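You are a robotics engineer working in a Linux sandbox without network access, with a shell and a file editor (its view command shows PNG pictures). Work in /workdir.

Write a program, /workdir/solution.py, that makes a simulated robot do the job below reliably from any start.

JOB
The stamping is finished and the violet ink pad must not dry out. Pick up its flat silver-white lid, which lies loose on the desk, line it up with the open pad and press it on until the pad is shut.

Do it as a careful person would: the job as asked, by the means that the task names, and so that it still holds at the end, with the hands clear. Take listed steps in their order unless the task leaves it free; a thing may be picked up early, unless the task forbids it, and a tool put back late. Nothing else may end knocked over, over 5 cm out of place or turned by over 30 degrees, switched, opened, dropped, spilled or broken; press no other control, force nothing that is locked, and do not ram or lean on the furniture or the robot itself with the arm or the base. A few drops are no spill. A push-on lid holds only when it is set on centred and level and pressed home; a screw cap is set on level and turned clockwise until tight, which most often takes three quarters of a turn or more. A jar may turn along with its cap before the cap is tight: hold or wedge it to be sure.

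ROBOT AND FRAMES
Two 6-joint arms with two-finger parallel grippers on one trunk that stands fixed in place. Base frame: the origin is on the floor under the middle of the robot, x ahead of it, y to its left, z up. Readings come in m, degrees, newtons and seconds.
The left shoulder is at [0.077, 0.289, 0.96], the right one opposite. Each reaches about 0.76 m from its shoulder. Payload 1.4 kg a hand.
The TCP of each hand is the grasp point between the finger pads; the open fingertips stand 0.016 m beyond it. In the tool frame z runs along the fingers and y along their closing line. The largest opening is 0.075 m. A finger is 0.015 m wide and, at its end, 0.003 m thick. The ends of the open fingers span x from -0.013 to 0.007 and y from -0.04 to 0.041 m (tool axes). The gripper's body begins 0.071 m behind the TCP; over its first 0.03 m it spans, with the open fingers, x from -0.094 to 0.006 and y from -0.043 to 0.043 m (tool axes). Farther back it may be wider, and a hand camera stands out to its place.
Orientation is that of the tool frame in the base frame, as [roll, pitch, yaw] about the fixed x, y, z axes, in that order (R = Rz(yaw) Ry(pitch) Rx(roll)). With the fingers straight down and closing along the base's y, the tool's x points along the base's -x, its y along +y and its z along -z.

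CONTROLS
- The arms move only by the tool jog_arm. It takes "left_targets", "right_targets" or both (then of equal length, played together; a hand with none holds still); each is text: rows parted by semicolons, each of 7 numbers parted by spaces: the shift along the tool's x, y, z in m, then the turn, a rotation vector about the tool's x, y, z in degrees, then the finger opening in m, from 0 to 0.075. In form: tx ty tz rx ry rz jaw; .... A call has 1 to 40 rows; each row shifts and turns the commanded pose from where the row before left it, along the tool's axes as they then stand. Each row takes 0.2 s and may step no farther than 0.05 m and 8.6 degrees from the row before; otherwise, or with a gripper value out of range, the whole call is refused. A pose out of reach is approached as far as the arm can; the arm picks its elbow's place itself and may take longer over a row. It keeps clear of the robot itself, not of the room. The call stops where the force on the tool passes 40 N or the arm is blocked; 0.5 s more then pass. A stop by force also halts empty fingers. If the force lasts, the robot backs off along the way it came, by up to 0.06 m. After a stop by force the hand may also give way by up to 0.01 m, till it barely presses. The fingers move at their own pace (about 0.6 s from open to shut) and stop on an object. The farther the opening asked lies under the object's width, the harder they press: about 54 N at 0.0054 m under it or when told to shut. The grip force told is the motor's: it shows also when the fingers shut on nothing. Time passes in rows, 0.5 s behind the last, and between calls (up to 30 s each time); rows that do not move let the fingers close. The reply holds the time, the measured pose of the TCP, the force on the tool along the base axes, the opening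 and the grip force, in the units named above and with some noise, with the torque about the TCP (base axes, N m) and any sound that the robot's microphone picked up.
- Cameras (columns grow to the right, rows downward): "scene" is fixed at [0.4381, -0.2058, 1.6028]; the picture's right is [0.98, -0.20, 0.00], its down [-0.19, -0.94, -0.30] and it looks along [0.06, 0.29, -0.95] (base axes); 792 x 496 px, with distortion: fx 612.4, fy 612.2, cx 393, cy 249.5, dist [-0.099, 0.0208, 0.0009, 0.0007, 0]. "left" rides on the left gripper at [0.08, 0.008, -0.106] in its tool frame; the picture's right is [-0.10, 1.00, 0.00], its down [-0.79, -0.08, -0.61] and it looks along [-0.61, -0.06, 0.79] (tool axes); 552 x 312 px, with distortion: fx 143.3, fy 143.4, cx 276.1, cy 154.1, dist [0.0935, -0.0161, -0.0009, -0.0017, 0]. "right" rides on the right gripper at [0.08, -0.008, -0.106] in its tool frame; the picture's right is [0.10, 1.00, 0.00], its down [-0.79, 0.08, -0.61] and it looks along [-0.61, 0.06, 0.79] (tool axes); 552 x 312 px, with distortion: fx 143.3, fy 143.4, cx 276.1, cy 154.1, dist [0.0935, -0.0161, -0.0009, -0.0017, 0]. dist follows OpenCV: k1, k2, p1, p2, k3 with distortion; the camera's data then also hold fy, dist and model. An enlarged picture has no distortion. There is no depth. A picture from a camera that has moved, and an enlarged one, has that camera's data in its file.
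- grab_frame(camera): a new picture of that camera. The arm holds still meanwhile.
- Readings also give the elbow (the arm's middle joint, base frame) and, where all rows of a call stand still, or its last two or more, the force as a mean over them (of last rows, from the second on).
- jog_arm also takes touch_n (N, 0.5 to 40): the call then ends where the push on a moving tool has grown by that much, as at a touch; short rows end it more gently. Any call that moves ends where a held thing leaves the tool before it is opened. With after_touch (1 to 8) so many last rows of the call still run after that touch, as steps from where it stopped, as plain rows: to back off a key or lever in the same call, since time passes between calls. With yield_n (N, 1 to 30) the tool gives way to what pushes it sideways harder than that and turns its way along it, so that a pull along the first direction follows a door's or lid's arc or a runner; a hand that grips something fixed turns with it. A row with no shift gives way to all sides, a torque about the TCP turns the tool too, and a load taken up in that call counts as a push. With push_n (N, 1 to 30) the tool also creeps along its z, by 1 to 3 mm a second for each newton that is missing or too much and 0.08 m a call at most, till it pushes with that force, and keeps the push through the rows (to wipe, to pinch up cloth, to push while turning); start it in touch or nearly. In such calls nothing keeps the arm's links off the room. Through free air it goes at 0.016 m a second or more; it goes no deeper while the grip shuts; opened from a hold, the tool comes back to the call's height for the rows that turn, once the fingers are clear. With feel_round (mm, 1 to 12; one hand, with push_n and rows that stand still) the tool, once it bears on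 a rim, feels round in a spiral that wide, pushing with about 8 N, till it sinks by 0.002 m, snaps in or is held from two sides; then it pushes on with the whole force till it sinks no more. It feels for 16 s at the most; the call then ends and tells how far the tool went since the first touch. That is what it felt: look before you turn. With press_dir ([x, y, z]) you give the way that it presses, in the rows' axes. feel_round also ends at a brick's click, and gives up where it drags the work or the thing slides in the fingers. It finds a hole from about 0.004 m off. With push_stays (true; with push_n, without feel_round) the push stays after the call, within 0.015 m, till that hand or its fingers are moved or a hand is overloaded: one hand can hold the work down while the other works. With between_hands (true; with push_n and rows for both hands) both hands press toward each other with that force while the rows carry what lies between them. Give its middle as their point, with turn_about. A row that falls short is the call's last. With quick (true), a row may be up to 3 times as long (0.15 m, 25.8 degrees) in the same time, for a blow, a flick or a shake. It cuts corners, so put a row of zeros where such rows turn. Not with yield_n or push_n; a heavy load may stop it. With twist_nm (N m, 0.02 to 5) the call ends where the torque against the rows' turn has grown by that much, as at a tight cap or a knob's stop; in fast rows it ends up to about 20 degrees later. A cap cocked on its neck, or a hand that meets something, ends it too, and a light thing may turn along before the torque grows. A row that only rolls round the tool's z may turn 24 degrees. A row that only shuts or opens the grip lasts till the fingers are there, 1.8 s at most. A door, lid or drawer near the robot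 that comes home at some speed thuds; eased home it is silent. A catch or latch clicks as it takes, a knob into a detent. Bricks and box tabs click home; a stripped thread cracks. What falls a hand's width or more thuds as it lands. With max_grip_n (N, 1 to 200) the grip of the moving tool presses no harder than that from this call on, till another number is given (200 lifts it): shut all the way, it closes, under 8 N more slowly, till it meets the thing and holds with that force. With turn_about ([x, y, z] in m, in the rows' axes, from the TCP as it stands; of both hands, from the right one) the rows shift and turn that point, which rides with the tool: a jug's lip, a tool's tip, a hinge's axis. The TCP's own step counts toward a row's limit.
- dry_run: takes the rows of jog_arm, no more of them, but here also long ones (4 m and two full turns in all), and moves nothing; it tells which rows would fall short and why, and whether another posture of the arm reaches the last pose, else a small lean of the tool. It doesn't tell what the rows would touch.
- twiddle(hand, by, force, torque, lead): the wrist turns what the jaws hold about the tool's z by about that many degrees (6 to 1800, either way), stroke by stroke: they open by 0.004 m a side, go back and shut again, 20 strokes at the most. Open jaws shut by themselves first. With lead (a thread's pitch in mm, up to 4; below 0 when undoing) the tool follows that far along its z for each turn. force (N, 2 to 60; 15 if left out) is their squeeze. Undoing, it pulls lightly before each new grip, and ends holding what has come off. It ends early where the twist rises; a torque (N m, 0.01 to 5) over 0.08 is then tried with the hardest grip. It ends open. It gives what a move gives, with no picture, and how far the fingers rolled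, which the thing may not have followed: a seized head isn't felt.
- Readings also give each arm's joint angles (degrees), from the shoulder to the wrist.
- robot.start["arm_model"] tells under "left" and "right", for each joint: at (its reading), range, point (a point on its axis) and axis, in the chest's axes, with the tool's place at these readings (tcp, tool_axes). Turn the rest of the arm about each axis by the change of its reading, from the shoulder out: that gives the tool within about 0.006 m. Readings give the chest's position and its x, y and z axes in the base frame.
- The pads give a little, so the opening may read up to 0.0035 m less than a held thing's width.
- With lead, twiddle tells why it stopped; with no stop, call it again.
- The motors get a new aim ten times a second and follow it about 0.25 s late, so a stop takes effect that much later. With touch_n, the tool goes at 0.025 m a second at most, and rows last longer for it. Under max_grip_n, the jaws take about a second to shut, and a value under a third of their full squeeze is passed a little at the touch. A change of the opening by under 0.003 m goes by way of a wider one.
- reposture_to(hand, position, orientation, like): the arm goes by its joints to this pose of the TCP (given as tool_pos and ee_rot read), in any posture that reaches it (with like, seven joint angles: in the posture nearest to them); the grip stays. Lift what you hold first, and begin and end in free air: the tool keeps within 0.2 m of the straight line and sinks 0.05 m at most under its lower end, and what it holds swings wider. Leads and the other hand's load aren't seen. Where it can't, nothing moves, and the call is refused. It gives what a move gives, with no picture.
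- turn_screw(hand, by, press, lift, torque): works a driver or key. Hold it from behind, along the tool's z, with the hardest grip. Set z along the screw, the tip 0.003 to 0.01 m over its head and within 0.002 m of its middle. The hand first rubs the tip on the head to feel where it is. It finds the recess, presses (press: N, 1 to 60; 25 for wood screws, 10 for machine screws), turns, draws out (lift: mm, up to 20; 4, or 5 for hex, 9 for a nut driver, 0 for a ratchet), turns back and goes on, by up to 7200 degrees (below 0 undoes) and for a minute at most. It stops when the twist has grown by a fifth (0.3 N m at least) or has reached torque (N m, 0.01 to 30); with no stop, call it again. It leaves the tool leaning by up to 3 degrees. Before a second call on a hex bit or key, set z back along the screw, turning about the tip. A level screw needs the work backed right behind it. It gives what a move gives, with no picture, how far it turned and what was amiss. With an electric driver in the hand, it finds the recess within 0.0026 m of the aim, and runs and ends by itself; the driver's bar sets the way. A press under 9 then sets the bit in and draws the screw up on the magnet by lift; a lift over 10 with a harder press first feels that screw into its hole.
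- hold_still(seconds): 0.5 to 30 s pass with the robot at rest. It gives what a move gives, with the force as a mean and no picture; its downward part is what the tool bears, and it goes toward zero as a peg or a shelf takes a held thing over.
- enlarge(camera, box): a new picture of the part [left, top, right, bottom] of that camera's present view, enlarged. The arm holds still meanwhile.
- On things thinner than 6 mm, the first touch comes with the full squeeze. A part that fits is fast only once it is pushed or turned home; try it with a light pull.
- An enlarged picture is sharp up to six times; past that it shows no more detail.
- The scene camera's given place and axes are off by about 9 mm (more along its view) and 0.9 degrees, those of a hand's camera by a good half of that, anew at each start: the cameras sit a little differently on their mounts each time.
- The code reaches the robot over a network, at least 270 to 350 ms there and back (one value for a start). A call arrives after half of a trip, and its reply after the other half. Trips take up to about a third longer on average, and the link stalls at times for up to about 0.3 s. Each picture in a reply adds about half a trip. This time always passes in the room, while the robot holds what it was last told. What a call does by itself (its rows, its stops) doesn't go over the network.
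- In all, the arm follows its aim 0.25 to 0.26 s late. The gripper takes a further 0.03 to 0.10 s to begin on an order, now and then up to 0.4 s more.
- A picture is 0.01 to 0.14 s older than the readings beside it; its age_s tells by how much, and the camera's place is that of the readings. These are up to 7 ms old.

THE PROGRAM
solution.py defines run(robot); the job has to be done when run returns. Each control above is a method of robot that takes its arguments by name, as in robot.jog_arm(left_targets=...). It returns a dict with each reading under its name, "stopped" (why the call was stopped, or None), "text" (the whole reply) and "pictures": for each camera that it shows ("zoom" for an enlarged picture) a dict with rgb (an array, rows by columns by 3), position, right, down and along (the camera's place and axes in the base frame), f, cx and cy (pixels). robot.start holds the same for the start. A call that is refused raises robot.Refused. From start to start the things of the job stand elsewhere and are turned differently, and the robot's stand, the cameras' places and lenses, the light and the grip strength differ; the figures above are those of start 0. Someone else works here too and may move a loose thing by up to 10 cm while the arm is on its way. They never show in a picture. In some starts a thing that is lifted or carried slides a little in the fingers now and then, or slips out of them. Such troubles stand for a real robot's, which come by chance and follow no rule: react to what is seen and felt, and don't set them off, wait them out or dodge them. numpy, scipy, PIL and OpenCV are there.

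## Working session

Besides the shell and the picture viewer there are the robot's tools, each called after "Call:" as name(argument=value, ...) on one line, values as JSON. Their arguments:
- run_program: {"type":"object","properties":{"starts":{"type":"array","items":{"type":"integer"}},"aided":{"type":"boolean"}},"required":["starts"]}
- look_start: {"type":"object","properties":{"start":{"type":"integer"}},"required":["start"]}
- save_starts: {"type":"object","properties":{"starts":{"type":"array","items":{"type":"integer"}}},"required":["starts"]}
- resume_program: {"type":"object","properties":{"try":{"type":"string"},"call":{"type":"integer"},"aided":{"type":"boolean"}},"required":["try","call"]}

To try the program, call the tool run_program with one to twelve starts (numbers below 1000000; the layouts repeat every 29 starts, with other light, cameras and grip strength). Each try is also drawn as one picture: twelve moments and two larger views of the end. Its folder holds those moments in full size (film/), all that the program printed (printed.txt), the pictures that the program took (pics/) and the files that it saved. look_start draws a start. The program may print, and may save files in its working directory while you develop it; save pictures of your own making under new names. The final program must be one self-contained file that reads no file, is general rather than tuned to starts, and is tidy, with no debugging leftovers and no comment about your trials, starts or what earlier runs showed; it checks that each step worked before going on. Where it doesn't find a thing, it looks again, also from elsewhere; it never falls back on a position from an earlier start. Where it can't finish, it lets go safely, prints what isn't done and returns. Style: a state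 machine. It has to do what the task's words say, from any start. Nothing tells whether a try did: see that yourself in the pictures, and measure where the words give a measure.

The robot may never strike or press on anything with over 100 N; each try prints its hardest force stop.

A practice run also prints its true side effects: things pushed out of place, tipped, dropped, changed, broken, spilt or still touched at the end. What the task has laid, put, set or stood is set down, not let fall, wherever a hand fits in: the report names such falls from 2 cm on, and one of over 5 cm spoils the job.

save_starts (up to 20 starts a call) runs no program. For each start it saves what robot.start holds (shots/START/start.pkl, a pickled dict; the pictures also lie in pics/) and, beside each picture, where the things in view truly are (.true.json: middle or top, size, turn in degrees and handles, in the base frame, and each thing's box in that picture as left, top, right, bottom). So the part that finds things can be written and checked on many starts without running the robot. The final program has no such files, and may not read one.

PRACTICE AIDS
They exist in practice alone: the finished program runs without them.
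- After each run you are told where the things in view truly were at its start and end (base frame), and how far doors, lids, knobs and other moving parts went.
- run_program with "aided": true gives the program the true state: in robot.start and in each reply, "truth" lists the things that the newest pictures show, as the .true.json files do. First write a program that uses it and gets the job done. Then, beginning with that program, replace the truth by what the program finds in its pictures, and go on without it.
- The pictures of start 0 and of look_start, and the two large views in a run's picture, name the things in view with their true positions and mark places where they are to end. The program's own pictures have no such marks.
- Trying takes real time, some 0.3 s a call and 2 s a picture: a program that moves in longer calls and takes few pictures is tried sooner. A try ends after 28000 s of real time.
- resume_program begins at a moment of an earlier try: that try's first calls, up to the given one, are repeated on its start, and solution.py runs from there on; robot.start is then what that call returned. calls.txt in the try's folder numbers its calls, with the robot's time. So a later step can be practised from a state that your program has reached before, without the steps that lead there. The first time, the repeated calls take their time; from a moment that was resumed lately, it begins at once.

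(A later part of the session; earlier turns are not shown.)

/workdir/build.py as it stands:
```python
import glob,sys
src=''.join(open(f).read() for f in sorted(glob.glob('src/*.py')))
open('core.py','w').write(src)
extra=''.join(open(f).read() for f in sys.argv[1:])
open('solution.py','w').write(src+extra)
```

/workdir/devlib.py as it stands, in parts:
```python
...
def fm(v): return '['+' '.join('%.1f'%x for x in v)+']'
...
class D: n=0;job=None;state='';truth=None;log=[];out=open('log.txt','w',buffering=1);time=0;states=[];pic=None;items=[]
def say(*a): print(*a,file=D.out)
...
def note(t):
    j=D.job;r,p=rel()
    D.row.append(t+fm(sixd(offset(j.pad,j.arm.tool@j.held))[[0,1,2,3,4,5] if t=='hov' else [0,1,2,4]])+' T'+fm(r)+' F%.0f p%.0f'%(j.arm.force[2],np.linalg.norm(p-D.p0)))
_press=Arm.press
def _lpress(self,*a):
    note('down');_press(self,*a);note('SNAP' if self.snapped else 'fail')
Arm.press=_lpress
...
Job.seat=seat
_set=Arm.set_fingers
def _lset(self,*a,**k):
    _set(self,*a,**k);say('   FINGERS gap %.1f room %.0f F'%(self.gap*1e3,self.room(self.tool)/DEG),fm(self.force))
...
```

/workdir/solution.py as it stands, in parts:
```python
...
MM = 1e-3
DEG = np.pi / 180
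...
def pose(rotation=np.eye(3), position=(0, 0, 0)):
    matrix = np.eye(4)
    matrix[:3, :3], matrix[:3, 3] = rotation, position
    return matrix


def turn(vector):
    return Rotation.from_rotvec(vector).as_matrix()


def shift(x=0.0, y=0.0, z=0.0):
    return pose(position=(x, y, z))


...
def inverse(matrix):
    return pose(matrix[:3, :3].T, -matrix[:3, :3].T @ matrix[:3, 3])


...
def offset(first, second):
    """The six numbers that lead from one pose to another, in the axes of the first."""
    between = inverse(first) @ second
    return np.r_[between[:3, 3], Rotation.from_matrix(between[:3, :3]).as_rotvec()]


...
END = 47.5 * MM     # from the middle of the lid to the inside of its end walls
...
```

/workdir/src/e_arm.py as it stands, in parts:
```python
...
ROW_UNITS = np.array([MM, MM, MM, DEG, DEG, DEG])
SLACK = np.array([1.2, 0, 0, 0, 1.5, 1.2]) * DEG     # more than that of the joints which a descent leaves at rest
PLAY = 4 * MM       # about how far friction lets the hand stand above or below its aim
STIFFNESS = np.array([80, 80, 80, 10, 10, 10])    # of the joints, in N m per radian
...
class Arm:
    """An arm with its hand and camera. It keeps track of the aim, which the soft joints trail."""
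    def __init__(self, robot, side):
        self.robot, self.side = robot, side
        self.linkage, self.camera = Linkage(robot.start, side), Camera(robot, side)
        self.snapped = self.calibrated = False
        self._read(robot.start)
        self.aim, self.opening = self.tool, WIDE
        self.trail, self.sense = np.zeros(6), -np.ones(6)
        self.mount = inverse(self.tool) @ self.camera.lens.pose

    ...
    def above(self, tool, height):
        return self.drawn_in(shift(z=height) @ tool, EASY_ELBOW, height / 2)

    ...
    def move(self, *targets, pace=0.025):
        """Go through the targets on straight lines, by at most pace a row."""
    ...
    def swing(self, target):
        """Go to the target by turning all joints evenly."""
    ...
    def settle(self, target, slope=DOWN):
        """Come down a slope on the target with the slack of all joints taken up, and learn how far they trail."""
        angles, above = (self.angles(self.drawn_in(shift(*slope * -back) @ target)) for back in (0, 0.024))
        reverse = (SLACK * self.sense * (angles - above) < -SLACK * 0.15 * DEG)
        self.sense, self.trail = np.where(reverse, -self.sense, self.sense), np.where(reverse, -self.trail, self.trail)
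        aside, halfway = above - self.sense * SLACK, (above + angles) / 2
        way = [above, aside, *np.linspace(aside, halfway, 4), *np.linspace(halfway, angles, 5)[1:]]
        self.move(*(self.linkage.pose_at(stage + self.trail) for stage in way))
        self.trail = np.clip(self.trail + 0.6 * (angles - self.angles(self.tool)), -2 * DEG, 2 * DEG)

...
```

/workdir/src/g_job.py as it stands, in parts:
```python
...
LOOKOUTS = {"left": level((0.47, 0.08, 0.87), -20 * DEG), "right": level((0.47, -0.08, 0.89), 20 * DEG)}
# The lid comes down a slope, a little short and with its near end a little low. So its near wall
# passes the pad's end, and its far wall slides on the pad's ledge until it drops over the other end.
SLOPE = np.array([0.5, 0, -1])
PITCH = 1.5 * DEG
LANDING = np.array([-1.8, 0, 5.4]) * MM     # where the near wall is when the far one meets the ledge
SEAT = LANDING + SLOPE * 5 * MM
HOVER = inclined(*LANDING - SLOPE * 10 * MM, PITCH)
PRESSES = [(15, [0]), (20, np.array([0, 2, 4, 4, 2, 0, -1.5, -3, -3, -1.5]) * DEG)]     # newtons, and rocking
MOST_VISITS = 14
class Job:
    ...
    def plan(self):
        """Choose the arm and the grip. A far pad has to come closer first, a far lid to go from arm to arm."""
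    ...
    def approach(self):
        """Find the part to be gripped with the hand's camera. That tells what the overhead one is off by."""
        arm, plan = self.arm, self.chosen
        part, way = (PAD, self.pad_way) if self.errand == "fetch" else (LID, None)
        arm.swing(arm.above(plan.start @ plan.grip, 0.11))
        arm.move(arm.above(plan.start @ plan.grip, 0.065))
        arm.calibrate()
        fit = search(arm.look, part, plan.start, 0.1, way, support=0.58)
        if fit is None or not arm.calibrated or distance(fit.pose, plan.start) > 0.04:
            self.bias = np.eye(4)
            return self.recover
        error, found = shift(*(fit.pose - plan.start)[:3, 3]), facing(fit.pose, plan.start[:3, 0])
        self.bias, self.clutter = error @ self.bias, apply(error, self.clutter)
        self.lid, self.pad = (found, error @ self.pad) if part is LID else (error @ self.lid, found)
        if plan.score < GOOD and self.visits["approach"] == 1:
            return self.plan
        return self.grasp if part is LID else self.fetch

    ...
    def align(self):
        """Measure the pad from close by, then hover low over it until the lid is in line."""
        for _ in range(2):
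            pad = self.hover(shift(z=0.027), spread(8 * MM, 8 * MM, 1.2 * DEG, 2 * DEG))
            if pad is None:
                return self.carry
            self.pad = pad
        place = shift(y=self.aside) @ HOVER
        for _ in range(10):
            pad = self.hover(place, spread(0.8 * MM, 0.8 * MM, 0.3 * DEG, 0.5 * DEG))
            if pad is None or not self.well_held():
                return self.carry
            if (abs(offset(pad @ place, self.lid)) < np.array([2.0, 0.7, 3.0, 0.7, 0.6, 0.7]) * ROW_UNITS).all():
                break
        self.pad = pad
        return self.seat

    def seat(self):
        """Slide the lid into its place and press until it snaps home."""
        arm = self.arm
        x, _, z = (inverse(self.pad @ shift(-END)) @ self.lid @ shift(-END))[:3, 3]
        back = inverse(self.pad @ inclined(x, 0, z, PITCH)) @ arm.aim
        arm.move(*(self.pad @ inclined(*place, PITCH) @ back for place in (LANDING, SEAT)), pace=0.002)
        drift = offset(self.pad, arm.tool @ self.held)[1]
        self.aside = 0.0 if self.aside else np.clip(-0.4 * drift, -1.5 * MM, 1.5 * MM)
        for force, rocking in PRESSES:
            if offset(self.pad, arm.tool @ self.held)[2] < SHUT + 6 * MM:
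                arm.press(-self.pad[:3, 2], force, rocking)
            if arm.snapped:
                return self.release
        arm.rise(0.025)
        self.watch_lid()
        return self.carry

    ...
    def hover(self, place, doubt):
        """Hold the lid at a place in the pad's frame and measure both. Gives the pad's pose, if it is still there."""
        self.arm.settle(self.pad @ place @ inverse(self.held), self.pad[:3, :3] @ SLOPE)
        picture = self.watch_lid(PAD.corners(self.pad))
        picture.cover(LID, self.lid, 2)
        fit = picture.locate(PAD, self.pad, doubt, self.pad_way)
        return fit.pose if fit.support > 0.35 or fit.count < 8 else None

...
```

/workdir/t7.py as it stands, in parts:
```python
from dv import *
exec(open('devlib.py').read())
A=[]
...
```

View /workdir/mine/v.png

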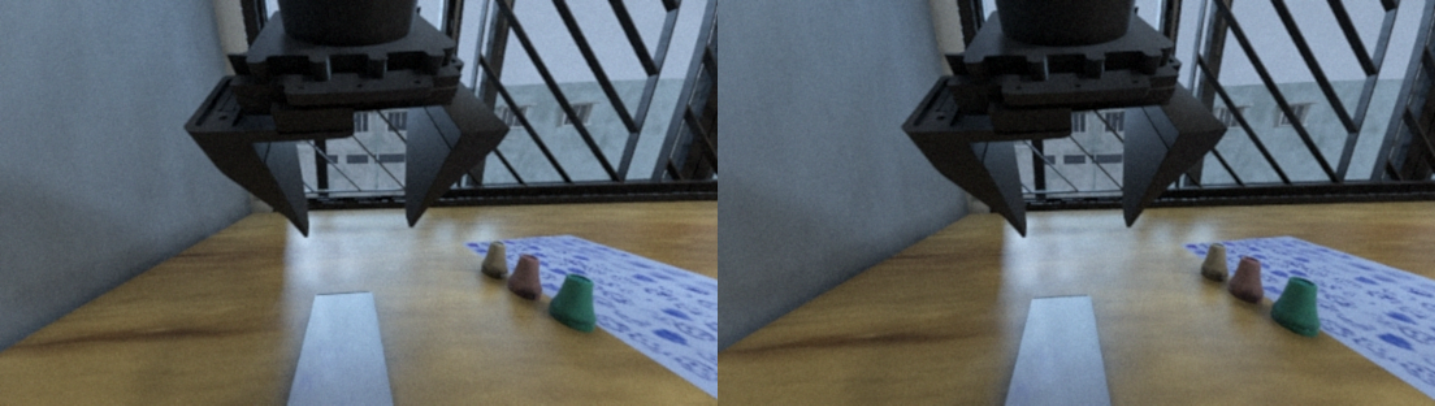

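```bash
cd /workdir && rm -rf mine/src_023 && cp -r src mine/src_023 && python3 - <<'EOF'
import re
def sub(path, old, new):
    s=open(path).read()
    assert s.count(old)==1,(path,old,s.count(old))
    open(path,'w').write(s.replace(old,new))
e='src/e_arm.py';g='src/g_job.py'
sub(e,"SLACK = np.array([1.2, 0, 0, 0, 1.5, 1.2]) * DEG     # more than that of the joints which a descent leaves at rest",
"SLACK = np.array([1.4, 0, 2.0, 1.5, 1.7, 1.4]) * DEG     # how far to turn each joint until it surely follows")
sub(e,"self.trail, self.sense = np.zeros(6), -np.ones(6)","self.trail, self.sense = np.zeros(6), np.array([-1, 1, 1, -1, -1, -1])")
sub(e,"""        reverse = (SLACK * self.sense * (angles - above) < -SLACK * 0.15 * DEG)
        self.sense, self.trail = np.where(reverse, -self.sense, self.sense), np.where(reverse, -self.trail, self.trail)
        aside, halfway = above - self.sense * SLACK, (above + angles) / 2
""","""        halfway = (above + angles) / 2
        slack = np.maximum(SLACK - abs(halfway - above), 0)
        reverse = np.where(self.sense * (angles - above) < -0.2 * DEG, -1, 1)
        self.sense, self.trail = self.sense * reverse, self.trail * np.where(BEARING, 1, reverse)
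        aside = above - self.sense * slack
""")
sub(e,"PLAY = 4 * MM ","BEARING = np.array([0, 1, 1, 1, 0, 0], bool)     # the joints that sag under the arm's weight\nPLAY = 4 * MM ")
sub(g,"""# The lid comes down a slope, a little short and with its near end a little low. So its near wall
# passes the pad's end, and its far wall slides on the pad's ledge until it drops over the other end.
SLOPE = np.array([0.5, 0, -1])
PITCH = 1.5 * DEG
LANDING = np.array([-1.8, 0, 5.4]) * MM     # where the near wall is when the far one meets the ledge
SEAT = LANDING + SLOPE * 5 * MM
""","""# The lid comes down a slope, a little short and with its near end low. Its near wall passes the pad's
# end and is pushed against it. Then the lid is levelled, and its far wall drops over the other end.
SLOPE = np.array([0.5, 0, -1])
PITCH = 3 * DEG
LANDING = np.array([-2.8, 0, 4.5]) * MM     # where the near wall is when the lid meets the pad
SEAT = np.array([0.5, 0, 1.0]) * MM
""")
sub(g,"""        arm.swing(arm.above(plan.start @ plan.grip, 0.11))
        arm.move(arm.above(plan.start @ plan.grip, 0.065))
""","""        view = plan.start @ shift(-0.025) @ plan.grip
        arm.swing(arm.above(view, 0.11))
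        arm.move(arm.above(view, 0.065))
""")
sub(g,"""        for _ in range(2):
            pad = self.hover(shift(z=0.027), spread""","""        for height in (0.035, 0.027, 0.027):
            pad = self.hover(shift(z=height), spread""")
sub(g,"""        self.aside = 0.0 if self.aside else np.clip(-0.4 * drift, -1.5 * MM, 1.5 * MM)
""","""        self.aside = 0.0 if self.aside else np.clip(-0.4 * drift, -1.5 * MM, 1.5 * MM)
        for _ in range(3):
            if offset(self.pad, arm.tool @ self.held)[0] < 2 * MM:
                arm.move(shift(*self.pad[:3, 0] * 2.5 * MM) @ arm.aim, pace=0.002)
        self.mark("push")
        wall = self.held @ shift(-END)
        arm.move(*(arm.aim @ wall @ pose(turn([0, PITCH * share, 0])) @ inverse(wall) for share in (0.33, 0.67, 1)))
""")
sub(g,"""        for _ in range(3):
            if offset(self.pad, arm.tool @ self.held)[0] < 2""","""        self.mark("land")
        for _ in range(3):
            if offset(self.pad, arm.tool @ self.held)[0] < 2""")
sub(g,"np.array([0, 2, 4, 4, 2, 0, -1.5, -3, -3, -1.5]) * DEG","np.array([0, 1.5, 2.5, 2.5, 1, 0, -1.5, -3, -3, -1.5]) * DEG")
d='devlib.py'
sub(d,"_press=Arm.press\n","Job.mark=lambda self,t:note(t)\n_press=Arm.press\n")
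sub(d,"    note('down');_press(self,*a)","    if D.row[-1][:4]!='fail':note('lev')\n    _press(self,*a)")
sub(d,"_set=Arm.set_fingers\n","""_settle=Arm.settle
def _lsettle(self,*a):
    _settle(self,*a);say('      trail',fm(self.trail/DEG),'sense',self.sense)
Arm.settle=_lsettle
_set=Arm.set_fingers
""")
EOF
python3 build.py devlib.py && python3 -c "import ast;ast.parse(open('solution.py').read())"
```

```text
(no output)
```

Call:
run_program(starts=[25,38,44,55,23,17], aided=true)

```text
start 25: the program ran to its end; ended at 99 s after 50 calls; force stops 0; side effects: none; picture: runs/025_start25/film.png
truly, at the start (base frame, m): violet ink pad middle [0.539, -0.027, 0.766], turned -117.0 degrees; lid of the violet ink pad middle [0.53, 0.08, 0.766], turned -90.0 degrees; teal smile stamp middle [0.553, -0.123, 0.782], turned -90.0 degrees; cover of the teal stamp middle [0.553, -0.123, 0.763], turned -90.0 degrees; pink wink stamp middle [0.588, -0.115, 0.782], turned -50.0 degrees; cover of the pink stamp middle [0.588, -0.115, 0.763], turned -50.0 degrees; half stamped sheet middle [0.573, -0.241, 0.76], its own corners [[0.413, -0.155, 0.76], [0.439, -0.364, 0.76], [0.734, -0.327, 0.76], [0.708, -0.119, 0.761]], 100% lying open; cream heart stamp middle [0.621, -0.109, 0.782], turned -100.0 degrees
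truly, at the end (base frame, m): violet ink pad middle [0.546, -0.031, 0.766], turned -119.0 degrees; teal smile stamp middle [0.553, -0.123, 0.782], turned -90.0 degrees; half stamped sheet middle [0.573, -0.241, 0.76], its own corners [[0.413, -0.155, 0.76], [0.439, -0.364, 0.76], [0.734, -0.327, 0.76], [0.708, -0.119, 0.761]], 100% lying open
The pad is shut.
SP (shut left t33 a-5 h-27 s0.43) AG CAS <snap> release withdraw t=99

start 38: the program ran to its end; ended at 130 s after 65 calls; force stops 0; side effects: none; picture: runs/025_start38/film.png
truly, at the start (base frame, m): violet ink pad middle [0.491, 0.008, 0.766], turned 49.0 degrees; lid of the violet ink pad middle [0.53, 0.13, 0.766], turned -90.0 degrees; teal smile stamp middle [0.553, -0.073, 0.782], turned -90.0 degrees; cover of the teal stamp middle [0.553, -0.073, 0.763], turned -90.0 degrees; pink wink stamp middle [0.588, -0.065, 0.782], turned -50.0 degrees; cover of the pink stamp middle [0.588, -0.065, 0.763], turned -50.0 degrees; half stamped sheet middle [0.573, -0.191, 0.76], its own corners [[0.413, -0.105, 0.76], [0.439, -0.314, 0.76], [0.734, -0.277, 0.76], [0.708, -0.069, 0.761]], 100% lying open; cream heart stamp middle [0.621, -0.059, 0.782], turned -100.0 degrees; cover of the cream stamp middle [0.621, -0.059, 0.763], turned -100.0 degrees
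truly, at the end (base frame, m): violet ink pad middle [0.496, 0.002, 0.766], turned 48.0 degrees
The pad is shut.
SP (shut left t30 a-5 h-40 s0.45) AG CAS CAS <snap> release withdraw t=130

start 44: the program ran to its end; ended at 170 s after 82 calls; force stops 0; side effects: none; picture: runs/025_start44/film.png
truly, at the start (base frame, m): violet ink pad middle [0.436, -0.056, 0.766], turned -13.0 degrees; lid of the violet ink pad middle [0.48, 0.08, 0.766], turned -90.0 degrees; teal smile stamp middle [0.503, -0.123, 0.782], turned -90.0 degrees; cover of the teal stamp middle [0.503, -0.123, 0.763], turned -90.0 degrees; pink wink stamp middle [0.538, -0.115, 0.782], turned -50.0 degrees; cover of the pink stamp middle [0.538, -0.115, 0.763], turned -50.0 degrees; half stamped sheet middle [0.523, -0.241, 0.76], its own corners [[0.363, -0.155, 0.76], [0.389, -0.364, 0.76], [0.684, -0.327, 0.76], [0.658, -0.119, 0.761]], 100% lying open; cream heart stamp middle [0.571, -0.109, 0.782], turned -100.0 degrees; cover of the cream stamp middle [0.571, -0.109, 0.763], turned -100.0 degrees
truly, at the end (base frame, m): violet ink pad middle [0.433, -0.072, 0.766], turned -16.0 degrees; lid of the violet ink pad middle [0.436, -0.072, 0.77], turned 164.0 degrees; half stamped sheet middle [0.523, -0.241, 0.76], its own corners [[0.363, -0.155, 0.76], [0.389, -0.364, 0.76], [0.684, -0.327, 0.76], [0.658, -0.119, 0.761]], 100% lying open; teal smile stamp middle [0.503, -0.123, 0.782], turned -90.0 degrees; cover of the teal stamp middle [0.503, -0.123, 0.763], turned -90.0 degrees; pink wink stamp middle [0.538, -0.115, 0.782], turned -50.0 degrees; cover of the pink stamp middle [0.538, -0.115, 0.763], turned -50.0 degrees
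The pad is shut.
SP (shut left t33 a-5 h-104 s0.39) AG CAS CAS <snap> release withdraw t=170

start 55: the program ran to its end; ended at 93 s after 49 calls; force stops 0; side effects: none; picture: runs/025_start55/film.png
truly, at the start (base frame, m): violet ink pad middle [0.451, 0.022, 0.766], turned 99.0 degrees; lid of the violet ink pad middle [0.53, 0.13, 0.766], turned -90.0 degrees; teal smile stamp middle [0.553, -0.073, 0.782], turned -90.0 degrees; pink wink stamp middle [0.588, -0.065, 0.782], turned -50.0 degrees; half stamped sheet middle [0.573, -0.191, 0.76], its own corners [[0.413, -0.105, 0.76], [0.439, -0.314, 0.76], [0.734, -0.277, 0.76], [0.708, -0.069, 0.761]], 100% lying open; cream heart stamp middle [0.621, -0.059, 0.782], turned -100.0 degrees
truly, at the end (base frame, m): violet ink pad middle [0.455, 0.021, 0.766], turned 99.0 degrees; lid of the violet ink pad middle [0.455, 0.023, 0.77], turned -81.0 degrees; half stamped sheet middle [0.573, -0.191, 0.76], its own corners [[0.413, -0.105, 0.76], [0.439, -0.314, 0.76], [0.734, -0.277, 0.76], [0.708, -0.069, 0.761]], 100% lying open
The pad is shut.
SP (shut left t30 a-5 h10 s0.46) AG CAS <snap> release withdraw t=93

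start 23: the program ran to its end; ended at 107 s after 55 calls; force stops 0; side effects: none; picture: runs/025_start23/film.png
truly, at the start (base frame, m): violet ink pad middle [0.431, -0.07, 0.766], turned -173.0 degrees; lid of the violet ink pad middle [0.53, 0.03, 0.766], turned -90.0 degrees; teal smile stamp middle [0.553, -0.173, 0.782], turned -90.0 degrees; cover of the teal stamp middle [0.553, -0.173, 0.763], turned -90.0 degrees; pink wink stamp middle [0.588, -0.165, 0.782], turned -50.0 degrees; cover of the pink stamp middle [0.588, -0.165, 0.763], turned -50.0 degrees; half stamped sheet middle [0.573, -0.291, 0.76], its own corners [[0.413, -0.205, 0.76], [0.439, -0.414, 0.76], [0.734, -0.377, 0.76], [0.708, -0.169, 0.761]], 100% lying open; cream heart stamp middle [0.621, -0.159, 0.782], turned -100.0 degrees; cover of the cream stamp middle [0.621, -0.159, 0.763], turned -100.0 degrees
truly, at the end (base frame, m): violet ink pad middle [0.434, -0.072, 0.766], turned -172.0 degrees; lid of the violet ink pad middle [0.431, -0.072, 0.77], turned -172.0 degrees; teal smile stamp middle [0.553, -0.173, 0.782], turned -90.0 degrees; cover of the teal stamp middle [0.553, -0.173, 0.763], turned -90.0 degrees; half stamped sheet middle [0.573, -0.291, 0.76], its own corners [[0.413, -0.205, 0.76], [0.439, -0.414, 0.76], [0.734, -0.377, 0.76], [0.708, -0.169, 0.761]], 100% lying open
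The pad is shut.
SP (shut left t33 a-5 h-83 s0.41) AG CAS <snap> release withdraw t=107

start 17: the program ran to its end; ended at 92 s after 47 calls; force stops 0; side effects: none; picture: runs/025_start17/film.png
truly, at the start (base frame, m): violet ink pad middle [0.595, -0.026, 0.766], turned -88.0 degrees; lid of the violet ink pad middle [0.48, 0.08, 0.766], turned -90.0 degrees; teal smile stamp middle [0.503, -0.123, 0.782], turned -90.0 degrees; cover of the teal stamp middle [0.503, -0.123, 0.763], turned -90.0 degrees; pink wink stamp middle [0.538, -0.115, 0.782], turned -50.0 degrees; cover of the pink stamp middle [0.538, -0.115, 0.763], turned -50.0 degrees; half stamped sheet middle [0.523, -0.241, 0.76], its own corners [[0.363, -0.155, 0.76], [0.389, -0.364, 0.76], [0.684, -0.327, 0.76], [0.658, -0.119, 0.761]], 100% lying open; cream heart stamp middle [0.571, -0.109, 0.782], turned -100.0 degrees; cover of the cream stamp middle [0.571, -0.109, 0.763], turned -100.0 degrees
truly, at the end (base frame, m): violet ink pad middle [0.603, -0.025, 0.766], turned -89.0 degrees; half stamped sheet middle [0.523, -0.241, 0.76], its own corners [[0.363, -0.155, 0.76], [0.389, -0.364, 0.76], [0.684, -0.327, 0.76], [0.658, -0.119, 0.761]], 100% lying open; teal smile stamp middle [0.503, -0.123, 0.782], turned -90.0 degrees; cover of the teal stamp middle [0.503, -0.123, 0.763], turned -90.0 degrees; pink wink stamp middle [0.538, -0.115, 0.782], turned -50.0 degrees; cover of the pink stamp middle [0.538, -0.115, 0.763], turned -50.0 degrees
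The pad is shut.
SP (shut right t39 a-5 h2 s0.40) AG CAS <snap> release withdraw t=92
```

```bash
cd /workdir && cat > tl.sh <<'EOF'
for d in runs/$1_start*; do echo $d $(grep PLAN\  $d/log.txt | tail -1) hovers $(grep -c WALL $d/log.txt); grep TRIAL $d/log.txt | sed 's/TRIAL //' | cut -c1-520; done
EOF
sh tl.sh 025; grep -v "lid \[" runs/025_start44/log.txt | cut -c1-170 | head -70
```

```text
runs/025_start17 PLAN shut right t39 a-5 h2 s0.40 hovers 5
tip7.0 | hov[-9.5 -0.1 18.7 -0.5 -2.7 -0.3] T[-6.0 1.5 16.0 2.0] F1 p0 | land[3.5 2.5 9.0 -3.6] T[0.0 3.3 6.0 1.0] F1 p5 | push[3.5 2.5 9.0 -3.6] T[0.0 3.3 6.0 1.0] F1 p5 | lev[9.4 3.9 9.4 -1.8] T[0.0 3.3 7.0 2.0] F2 p11 | SNAP[8.4 2.7 6.7 -1.1] T[0.0 0.3 4.0 1.0] F1 p11
runs/025_start23 PLAN shut left t33 a-5 h-83 s0.41 hovers 10
tip6.8 | hov[-9.5 0.6 14.8 -0.2 -2.8 -0.1] T[-11.3 0.7 16.0 2.0] F1 p0 | land[2.3 0.0 7.1 -3.2] T[-0.2 0.3 6.0 2.0] F2 p1 | push[2.3 0.0 7.1 -3.2] T[-0.2 0.3 6.0 2.0] F2 p1 | lev[4.9 2.5 6.8 -1.0] T[0.7 0.2 5.0 1.0] F2 p4 | SNAP[5.2 2.1 5.4 -0.7] T[0.7 0.2 4.0 0.0] F2 p4
runs/025_start25 PLAN shut left t33 a-5 h-27 s0.43 hovers 6
tip7.1 | hov[-8.5 0.2 16.8 0.0 -3.1 0.2] T[-8.0 0.5 15.0 2.0] F2 p0 | land[3.0 -0.4 7.1 -3.8] T[-0.8 -0.4 6.0 2.0] F1 p5 | push[3.0 -0.4 7.1 -3.8] T[-0.8 -0.4 6.0 2.0] F1 p5 | lev[6.4 -0.8 6.3 -1.6] T[0.5 -0.8 5.0 1.0] F1 p8 | SNAP[6.4 0.1 4.8 -1.2] T[0.1 0.1 3.0 1.0] F1 p8
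runs/025_start38 PLAN shut left t30 a-5 h-40 s0.45 hovers 11
tip7.8 | hov[-9.6 0.5 16.4 0.0 -3.0 0.3] T[-8.8 3.3 14.0 1.0] F2 p0 | land[5.6 1.7 10.8 -3.8] T[0.4 3.3 9.0 1.0] F3 p5 | push[5.6 1.7 10.8 -3.8] T[0.4 3.3 9.0 1.0] F3 p5 | lev[10.4 1.7 9.9 -1.8] T[1.1 4.0 8.0 1.0] F1 p9 | fail[11.3 1.3 9.5 -1.6] T[1.8 3.2 8.0 1.0] F4 p9 | fail[10.6 1.2 7.8 -1.6] T[2.5 2.5 7.0 2.0] F1 p9
tip6.7 | hov[-9.2 -0.9 16.4 0.0 -2.7 0.4] T[-7.7 -1.1 14.0 1.0] F1 p0 | land[4.5 0.5 6.9 -3.3] T[0.1 0.5 5.0 1.0] F2 p5 | push[4.5 0.5 6.9 -3.3] T[0.1 0.5 5.0 1.0] F2 p5 | lev[7.4 0.2 6.4 -1.3] T[-0.6 -0.1 5.0 1.0] F2 p8 | SNAP[7.5 0.5 5.4 -0.8] T[0.1 0.5 4.0 0.0] F1 p8
runs/025_start44 PLAN shut left t33 a-5 h-104 s0.39 hovers 16
tip7.6 | hov[-7.2 0.4 17.5 0.1 -2.8 0.0] T[-7.0 1.2 17.0 3.0] F1 p0 | land[-2.8 -0.9 7.4 -2.8] T[-3.8 0.9 7.0 4.0] F2 p1 | push[2.1 -0.7 7.6 -2.8] T[-2.8 1.1 7.0 4.0] F3 p5 | lev[8.4 4.2 8.3 -1.4] T[-2.9 1.1 7.0 2.0] F2 p13 | fail[8.7 4.0 8.5 -0.9] T[-3.9 0.9 7.0 2.0] F3 p13 | fail[8.5 4.7 7.5 -1.8] T[-3.2 2.1 7.0 3.0] F3 p13
tip7.1 | hov[-8.0 0.3 14.1 -0.4 -2.7 0.1] T[-8.4 1.5 14.0 3.0] F2 p0 | land[-1.7 -0.9 7.5 -2.7] T[-2.3 2.2 7.0 3.0] F3 p1 | push[4.2 1.0 8.0 -2.8] T[-1.0 1.6 7.0 3.0] F1 p5 | lev[9.2 4.5 8.5 -1.0] T[-1.1 1.5 8.0 1.0] F2 p11 | fail[9.5 4.9 8.2 -1.0] T[-1.1 1.5 7.0 2.0] F3 p11 | SNAP[11.1 2.6 4.2 -1.0] T[0.4 -0.1 3.0 1.0] F2 p11
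runs/025_start55 PLAN shut left t30 a-5 h10 s0.46 hovers 6
tip8.2 | hov[-7.3 0.1 16.6 0.1 -2.8 -0.2] T[-8.7 0.1 18.0 4.0] F1 p0 | land[-0.4 -0.1 5.8 -2.8] T[-3.8 -0.7 7.0 4.0] F2 p2 | push[4.4 -0.2 6.5 -2.9] T[-0.7 -0.2 7.0 4.0] F2 p3 | lev[5.0 -1.7 4.6 -0.6] T[0.3 -0.3 6.0 2.0] F3 p4 | SNAP[4.5 -1.8 3.3 0.0] T[0.3 -0.3 4.0 0.0] F1 p4
SURVEY t=0
   2 pad [442.4 -60.7 762.1 2.7 0.5 76.0] s0.74 n98  vio(436 -56 766 y77 t0) lid(480 80 766 y0 t0)
PLAN t=4
   PLAN shut left t33 a-5 h-104 s0.39
APPROACH t=4
   CAL True [5.3 -3.4 3.2 -0.0 0.1 -0.1]
GRASP t=19
      trail [-0.1 0.5 -0.0 0.1 -0.1 -0.1] sense [-1  1  1 -1 -1 -1]
      trail [-0.1 0.6 0.2 -0.3 -0.1 -0.1] sense [-1  1  1 -1 -1 -1]
      trail [-0.1 0.8 0.0 -0.1 -0.3 -0.1] sense [-1  1  1 -1 -1 -1]
      trail [-0.2 0.8 0.2 -0.3 -0.4 -0.3] sense [-1  1  1 -1 -1 -1]
   FINGERS gap 58.6 room 69 F [-1.4 0.4 0.0]
CARRY t=44
   11 pad [440.8 -71.9 759.9 1.4 0.0 -107.0] s0.69 n45 WALL [-7.9 -1.3 51.0 -0.7 -0.1 3.5] T[-8.4 2.9 51.0 3.0] 
ALIGN t=55
      trail [0.2 0.9 -0.0 -0.1 0.2 0.2] sense [ 1  1  1 -1  1  1]
   12 pad [439.2 -72.0 759.7 1.6 0.1 -107.0] s0.78 n39 WALL [-1.0 4.3 35.1 0.2 0.1 0.1] T[-1.3 3.5 34.0 2.0] 
      trail [0.3 0.9 -0.4 0.2 0.2 0.2] sense [ 1  1  1 -1  1  1]
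   13 pad [437.9 -71.8 759.8 1.7 0.1 -107.2] s0.79 n32 WALL [-0.6 1.5 23.1 -0.3 0.2 0.1] T[-0.7 0.6 22.0 3.0] 
      trail [0.2 0.7 0.1 -0.2 0.3 0.1] sense [ 1  1  1 -1  1  1]
   14 pad [438.8 -72.2 759.8 1.7 0.1 -107.0] s0.77 n36 WALL [1.6 1.4 27.2 -0.3 -0.0 -0.2] T[1.5 0.1 26.0 3.0] 
      trail [0.2 0.9 -0.0 -0.2 0.4 0.2] sense [ 1  1  1 -1  1  1]
   15 pad [438.8 -72.2 759.7 1.8 0.1 -107.1] s0.59 n28 WALL [-7.0 2.2 15.8 0.2 -3.2 0.0] T[-7.2 2.2 18.0 4.0] 
      trail [0.3 0.9 0.0 -0.2 0.6 0.3] sense [ 1  1  1 -1  1  1]
   16 pad [438.9 -72.1 759.6 1.8 0.1 -107.1] s0.55 n28 WALL [-6.8 2.9 15.3 0.2 -3.2 -0.1] T[-7.4 3.2 18.0 4.0] 
      trail [0.2 1.1 -0.2 -0.2 0.5 0.3] sense [ 1  1  1 -1  1  1]
   17 pad [438.8 -72.2 759.8 1.8 0.1 -107.1] s0.51 n27 WALL [-7.2 0.4 15.2 0.1 -2.8 0.0] T[-7.0 1.2 17.0 3.0] 
SEAT t=79
TRIAL tip7.6 | hov[-7.2 0.4 17.5 0.1 -2.8 0.0] T[-7.0 1.2 17.0 3.0] F1 p0 | land[-2.8 -0.9 7.4 -2.8] T[-3.8 0.9 7.0 4.0] F2 p1 | push[2.1 -0.7 7.6 -2.8] T[-2.8 1.1 7.0 4.
CARRY t=99
   20 pad [440.7 -76.0 761.5 2.4 0.5 -108.7] s0.77 n37 WALL [-2.3 -4.4 33.3 -1.6 0.0 1.6] T[-3.2 -2.2 33.0 3.0] 
ALIGN t=107
      trail [0.3 0.7 0.3 -0.5 0.5 0.3] sense [ 1  1  1 -1  1  1]
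   21 pad [438.3 -78.6 759.6 2.6 0.5 -108.7] s0.79 n38 WALL [-3.3 4.7 34.6 -0.5 0.2 0.0] T[-3.2 5.1 33.0 2.0] 
      trail [0.3 0.8 0.1 -0.2 0.3 0.3] sense [ 1  1  1 -1  1  1]
   22 pad [437.5 -78.5 760.3 2.7 0.5 -108.7] s0.79 n34 WALL [0.1 3.9 25.8 0.3 0.2 -0.2] T[-0.7 3.7 25.0 1.0] 
      trail [0.3 0.7 0.0 -0.3 0.5 0.4] sense [ 1  1  1 -1  1  1]
   23 pad [437.8 -78.3 760.5 2.8 0.5 -108.6] s0.78 n34 WALL [0.3 0.3 24.7 -0.4 -0.0 -0.1] T[-0.6 -0.4 24.0 2.0] 
      trail [0.3 0.7 0.0 -0.3 0.5 0.5] sense [ 1  1  1 -1  1  1]
   24 pad [437.9 -78.1 760.2 2.9 0.5 -108.8] s0.75 n27 WALL [-6.9 2.3 14.1 0.1 -3.1 0.2] T[-8.0 3.7 17.0 3.0] 
      trail [0.3 1.0 -0.5 0.2 0.3 0.2] sense [ 1  1  1 -1  1  1]
   25 pad [437.9 -78.1 760.2 2.9 0.5 -108.8] s0.79 n28 WALL [-7.0 2.6 15.0 0.4 -2.7 0.4] T[-8.0 3.7 17.0 2.0] 
      trail [0.2 1.2 -0.4 0.1 0.3 0.1] sense [ 1  1  1 -1  1  1]
   26 pad [437.9 -78.0 760.1 2.9 0.5 -108.8] s0.71 n28 WALL [-5.9 2.5 16.7 0.0 -2.9 0.1] T[-6.7 3.1 19.0 3.0] 
      trail [0.3 0.9 0.2 -0.5 0.3 0.4] sense [ 1  1  1 -1  1  1]
   27 pad [438.0 -78.0 760.0 2.9 0.5 -108.8] s0.80 n26 WALL [-7.7 3.2 14.2 -0.2 -2.7 -0.1] T[-8.9 3.5 16.0 3.0] 
      trail [0.2 0.8 -0.0 -0.5 0.3 0.4] sense [ 1  1  1 -1  1  1]
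   28 pad [437.9 -78.1 760.2 2.9 0.5 -108.8] s0.83 n25 WALL [-7.9 0.2 11.9 -0.4 -2.7 0.1] T[-8.4 1.5 14.0 3.0] 
SEAT t=140
   HEARD jog_arm snap
TRIAL tip7.1 | hov[-8.0 0.3 14.1 -0.4 -2.7 0.1] T[-8.4 1.5 14.0 3.0] F2 p0 | land[-1.7 -0.9 7.5 -2.7] T[-2.3 2.2 7.0 3.0] F3 p1 | push[4.2 1.0 8.0 -2.8] T[-1.0 1.6 7.0 3.
RELEASE t=158
   FINGERS gap 74.4 room 36 F [-0.7 0.3 1.2]
   29 pad [438.5 -89.1 760.9 3.9 0.4 -108.1] s0.87 n3  vio(433 -72 766 y74 t0) lid(436 -72 770 y254 t0)
WITHDRAW t=162
```

```bash
cd /workdir && grep -v "lid \[" runs/025_start38/log.txt | grep -v trail| cut -c1-170 | head -70;  grep -v "lid \[" runs/025_start17/log.txt | grep -v trail| cut -c1-170 | head -70
```

```text
SURVEY t=0
   2 pad [486.5 -0.8 766.3 0.3 1.9 -40.5] s0.79 n98  vio(491 8 766 y139 t0) lid(530 130 766 y0 t0)
PLAN t=5
   PLAN shut left t30 a-5 h-40 s0.45
APPROACH t=5
   CAL True [-5.8 0.5 -1.4 -0.0 -0.1 -0.2]
GRASP t=20
   FINGERS gap 58.5 room 68 F [-3.5 1.5 0.5]
CARRY t=40
   10 pad [493.1 -3.1 763.9 -0.2 -0.5 -41.2] s0.73 n43 WALL [-1.6 8.7 46.3 -0.1 -0.2 0.9] T[0.8 9.0 45.0 3.0] 
ALIGN t=49
   11 pad [493.9 -0.6 763.7 -0.3 -0.5 -41.0] s0.77 n32 WALL [-6.0 -3.2 32.0 0.1 1.3 -0.1] T[-4.3 -3.4 30.0 4.0] 
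   12 pad [493.4 -0.7 763.8 -0.2 -0.5 -41.1] s0.79 n30 WALL [-3.4 -1.1 24.5 -0.1 0.6 0.3] T[-2.7 -0.7 22.0 4.0] 
   13 pad [493.5 -0.6 763.9 -0.2 -0.5 -41.0] s0.78 n33 WALL [-1.8 -0.9 27.7 -0.0 -0.2 -0.3] T[-0.7 -1.5 26.0 3.0] 
   14 pad [493.5 -0.6 763.9 -0.2 -0.5 -41.0] s0.05 n1 WALL [-9.6 0.2 13.9 0.0 -3.0 0.3] T[-8.8 3.3 14.0 1.0] 
SEAT t=65
TRIAL tip7.8 | hov[-9.6 0.5 16.4 0.0 -3.0 0.3] T[-8.8 3.3 14.0 1.0] F2 p0 | land[5.6 1.7 10.8 -3.8] T[0.4 3.3 9.0 1.0] F3 p5 | push[5.6 1.7 10.8 -3.8] T[0.4 3.3 9.0 1.0] 
CARRY t=82
   17 pad [491.9 -2.4 765.1 -0.4 -0.9 -41.5] s0.75 n46 WALL [9.9 2.4 39.5 -0.1 0.7 0.5] T[11.0 3.3 38.0 3.0] 
ALIGN t=89
   18 pad [491.4 -3.1 764.5 -0.4 -1.0 -41.6] s0.76 n38 WALL [-1.5 0.6 36.2 -0.3 0.3 0.0] T[-0.5 1.3 35.0 3.0] 
   19 pad [490.9 -3.2 764.7 -0.3 -1.0 -41.6] s0.77 n34 WALL [0.4 -0.8 26.7 -0.1 -0.1 -0.0] T[1.5 -1.0 25.0 3.0] 
   20 pad [491.1 -3.3 764.4 -0.3 -1.0 -41.6] s0.78 n34 WALL [-1.1 -0.7 27.3 -0.0 -0.1 -0.0] T[0.1 -0.9 26.0 2.0] 
   21 pad [491.3 -3.4 764.7 -0.3 -1.0 -41.7] s0.89 n24 WALL [-9.7 -2.6 13.9 0.1 -3.0 0.1] T[-7.8 -2.5 14.0 1.0] 
   22 pad [491.2 -3.6 764.8 -0.3 -1.0 -41.7] s0.87 n25 WALL [-9.2 -1.2 14.1 0.0 -2.7 0.4] T[-7.7 -1.1 14.0 1.0] 
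SEAT t=109
   HEARD jog_arm snap
TRIAL tip6.7 | hov[-9.2 -0.9 16.4 0.0 -2.7 0.4] T[-7.7 -1.1 14.0 1.0] F1 p0 | land[4.5 0.5 6.9 -3.3] T[0.1 0.5 5.0 1.0] F2 p5 | push[4.5 0.5 6.9 -3.3] T[0.1 0.5 5.0 1.0] 
RELEASE t=119
   FINGERS gap 74.5 room 58 F [-2.2 1.9 0.8]
   23 pad [498.3 -9.7 766.6 0.3 -2.7 -41.9] s0.92 n3  vio(496 2 766 y138 t0) lid(498 4 770 y-42 t0)
WITHDRAW t=122
SURVEY t=0
   2 pad [587.8 -28.4 743.3 0.1 0.7 2.2] s0.91 n98  vio(595 -26 766 y2 t0) lid(480 80 766 y0 t0)
PLAN t=5
   PLAN shut right t39 a-5 h2 s0.40
APPROACH t=16
   CAL True [2.5 -1.1 0.9 -0.1 -0.0 -0.6]
GRASP t=22
   FINGERS gap 58.6 room 48 F [1.5 1.7 0.4]
CARRY t=46
   11 pad [597.0 -13.9 770.5 2.5 0.2 0.5] s0.75 n61 WALL [3.2 12.4 49.3 -1.7 -1.0 1.9] T[5.5 15.1 48.0 4.0] 
ALIGN t=56
   12 pad [596.5 -16.1 770.4 2.8 0.2 0.4] s0.87 n39 WALL [-4.8 0.8 30.0 -0.9 0.9 -0.2] T[-4.0 1.4 28.0 5.0] 
   13 pad [596.4 -16.7 770.5 2.8 0.2 0.5] s0.86 n37 WALL [-2.9 -1.1 25.7 -0.1 0.4 -0.2] T[-2.1 -0.6 23.0 4.0] 
   14 pad [596.2 -16.7 770.7 2.9 0.2 0.6] s0.87 n38 WALL [-0.7 -0.7 25.6 -0.2 0.0 0.2] T[-1.1 -0.7 24.0 4.0] 
   15 pad [595.8 -16.6 770.1 3.0 0.1 0.4] s0.79 n27 WALL [-9.4 0.1 16.5 -0.5 -2.7 -0.3] T[-6.0 1.5 16.0 2.0] 
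SEAT t=71
   HEARD jog_arm snap
TRIAL tip7.0 | hov[-9.5 -0.1 18.7 -0.5 -2.7 -0.3] T[-6.0 1.5 16.0 2.0] F1 p0 | land[3.5 2.5 9.0 -3.6] T[0.0 3.3 6.0 1.0] F1 p5 | push[3.5 2.5 9.0 -3.6] T[0.0 3.3 6.0 1.0]
RELEASE t=80
   FINGERS gap 74.6 room 34 F [-0.5 0.6 0.9]
   16 pad [607.1 -12.9 774.2 4.0 -2.9 1.3] s0.84 n5  vio(603 -25 766 y1 t0) lid(603 -27 770 y2 t0)
WITHDRAW t=84
```

```bash
cd /workdir && python3 -c "
import cv2,numpy as np
ims=[cv2.imread(p) for p in ['runs/025_start38/d013.jpg','runs/025_start38/d014.jpg','runs/025_start17/d014.jpg','runs/025_start17/d015.jpg']]
ims=[cv2.resize(i,(800,int(800*i.shape[0]/i.shape[1]))) for i in ims]
h=max(i.shape[0] for i in ims)
ims=[cv2.copyMakeBorder(i,0,h-i.shape[0],0,0,0) for i in ims]
cv2.imwrite('mine/v.png',np.vstack([np.hstack(ims[:2]),np.hstack(ims[2:])]))"; grep -B2 -A3 "^ *14 pad" runs/025_start38/log.txt | cut -c1-150;  grep -B8 -A1 "^ *15 pad" runs/025_start17/log.txt | cut -c1-150
```

```text
      trail [0.2 0.9 -0.8 -0.2 -0.2 -0.3] sense [ 1  1 -1 -1 -1 -1]
   14 lid [486.5 6.3 780.2 -0.2 -3.5 -40.7] s0.76 n220 tip [-5.2 0.1 7.8 29.3] 
   14 pad [493.5 -0.6 763.9 -0.2 -0.5 -41.0] s0.05 n1 WALL [-9.6 0.2 13.9 0.0 -3.0 0.3] T[-8.8 3.3 14.0 1.0] 
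SEAT t=65
   15 lid [493.2 -1.1 794.4 -0.8 1.0 -40.9] s0.76 n218 tip [-5.2 0.0 6.7 29.7] 
TRIAL tip7.8 | hov[-9.6 0.5 16.4 0.0 -3.0 0.3] T[-8.8 3.3 14.0 1.0] F2 p0 | land[5.6 1.7 10.8 -3.8] T[0.4 3.3 9.0 1.0] F3 p5 | push[5.6 1.7 10.8 -3.8]
      trail [-0.2 0.6 -0.1 -0.6 -0.3 -0.5] sense [-1  1 -1 -1 -1 -1]
   13 lid [593.6 -19.3 795.8 2.7 0.7 0.3] s0.70 n214 tip [-5.8 -0.1 7.0 38.8] 
   13 pad [596.4 -16.7 770.5 2.8 0.2 0.5] s0.86 n37 WALL [-2.9 -1.1 25.7 -0.1 0.4 -0.2] T[-2.1 -0.6 23.0 4.0] 
      trail [-0.2 0.5 -0.2 -0.6 -0.2 -0.3] sense [-1  1 -1 -1 -1 -1]
   14 lid [595.6 -18.5 796.2 2.7 0.3 0.7] s0.67 n215 tip [-6.4 -0.1 7.3 38.6] 
   14 pad [596.2 -16.7 770.7 2.9 0.2 0.6] s0.87 n38 WALL [-0.7 -0.7 25.6 -0.2 0.0 0.2] T[-1.1 -0.7 24.0 4.0] 
      trail [-0.2 0.6 -0.3 -0.7 -0.2 -0.3] sense [-1  1 -1 -1 -1 -1]
   15 lid [586.4 -17.8 788.8 2.4 -2.5 -0.0] s0.79 n215 tip [-5.7 0.1 7.0 38.9] 
   15 pad [595.8 -16.6 770.1 3.0 0.1 0.4] s0.79 n27 WALL [-9.4 0.1 16.5 -0.5 -2.7 -0.3] T[-6.0 1.5 16.0 2.0] 
SEAT t=71
```

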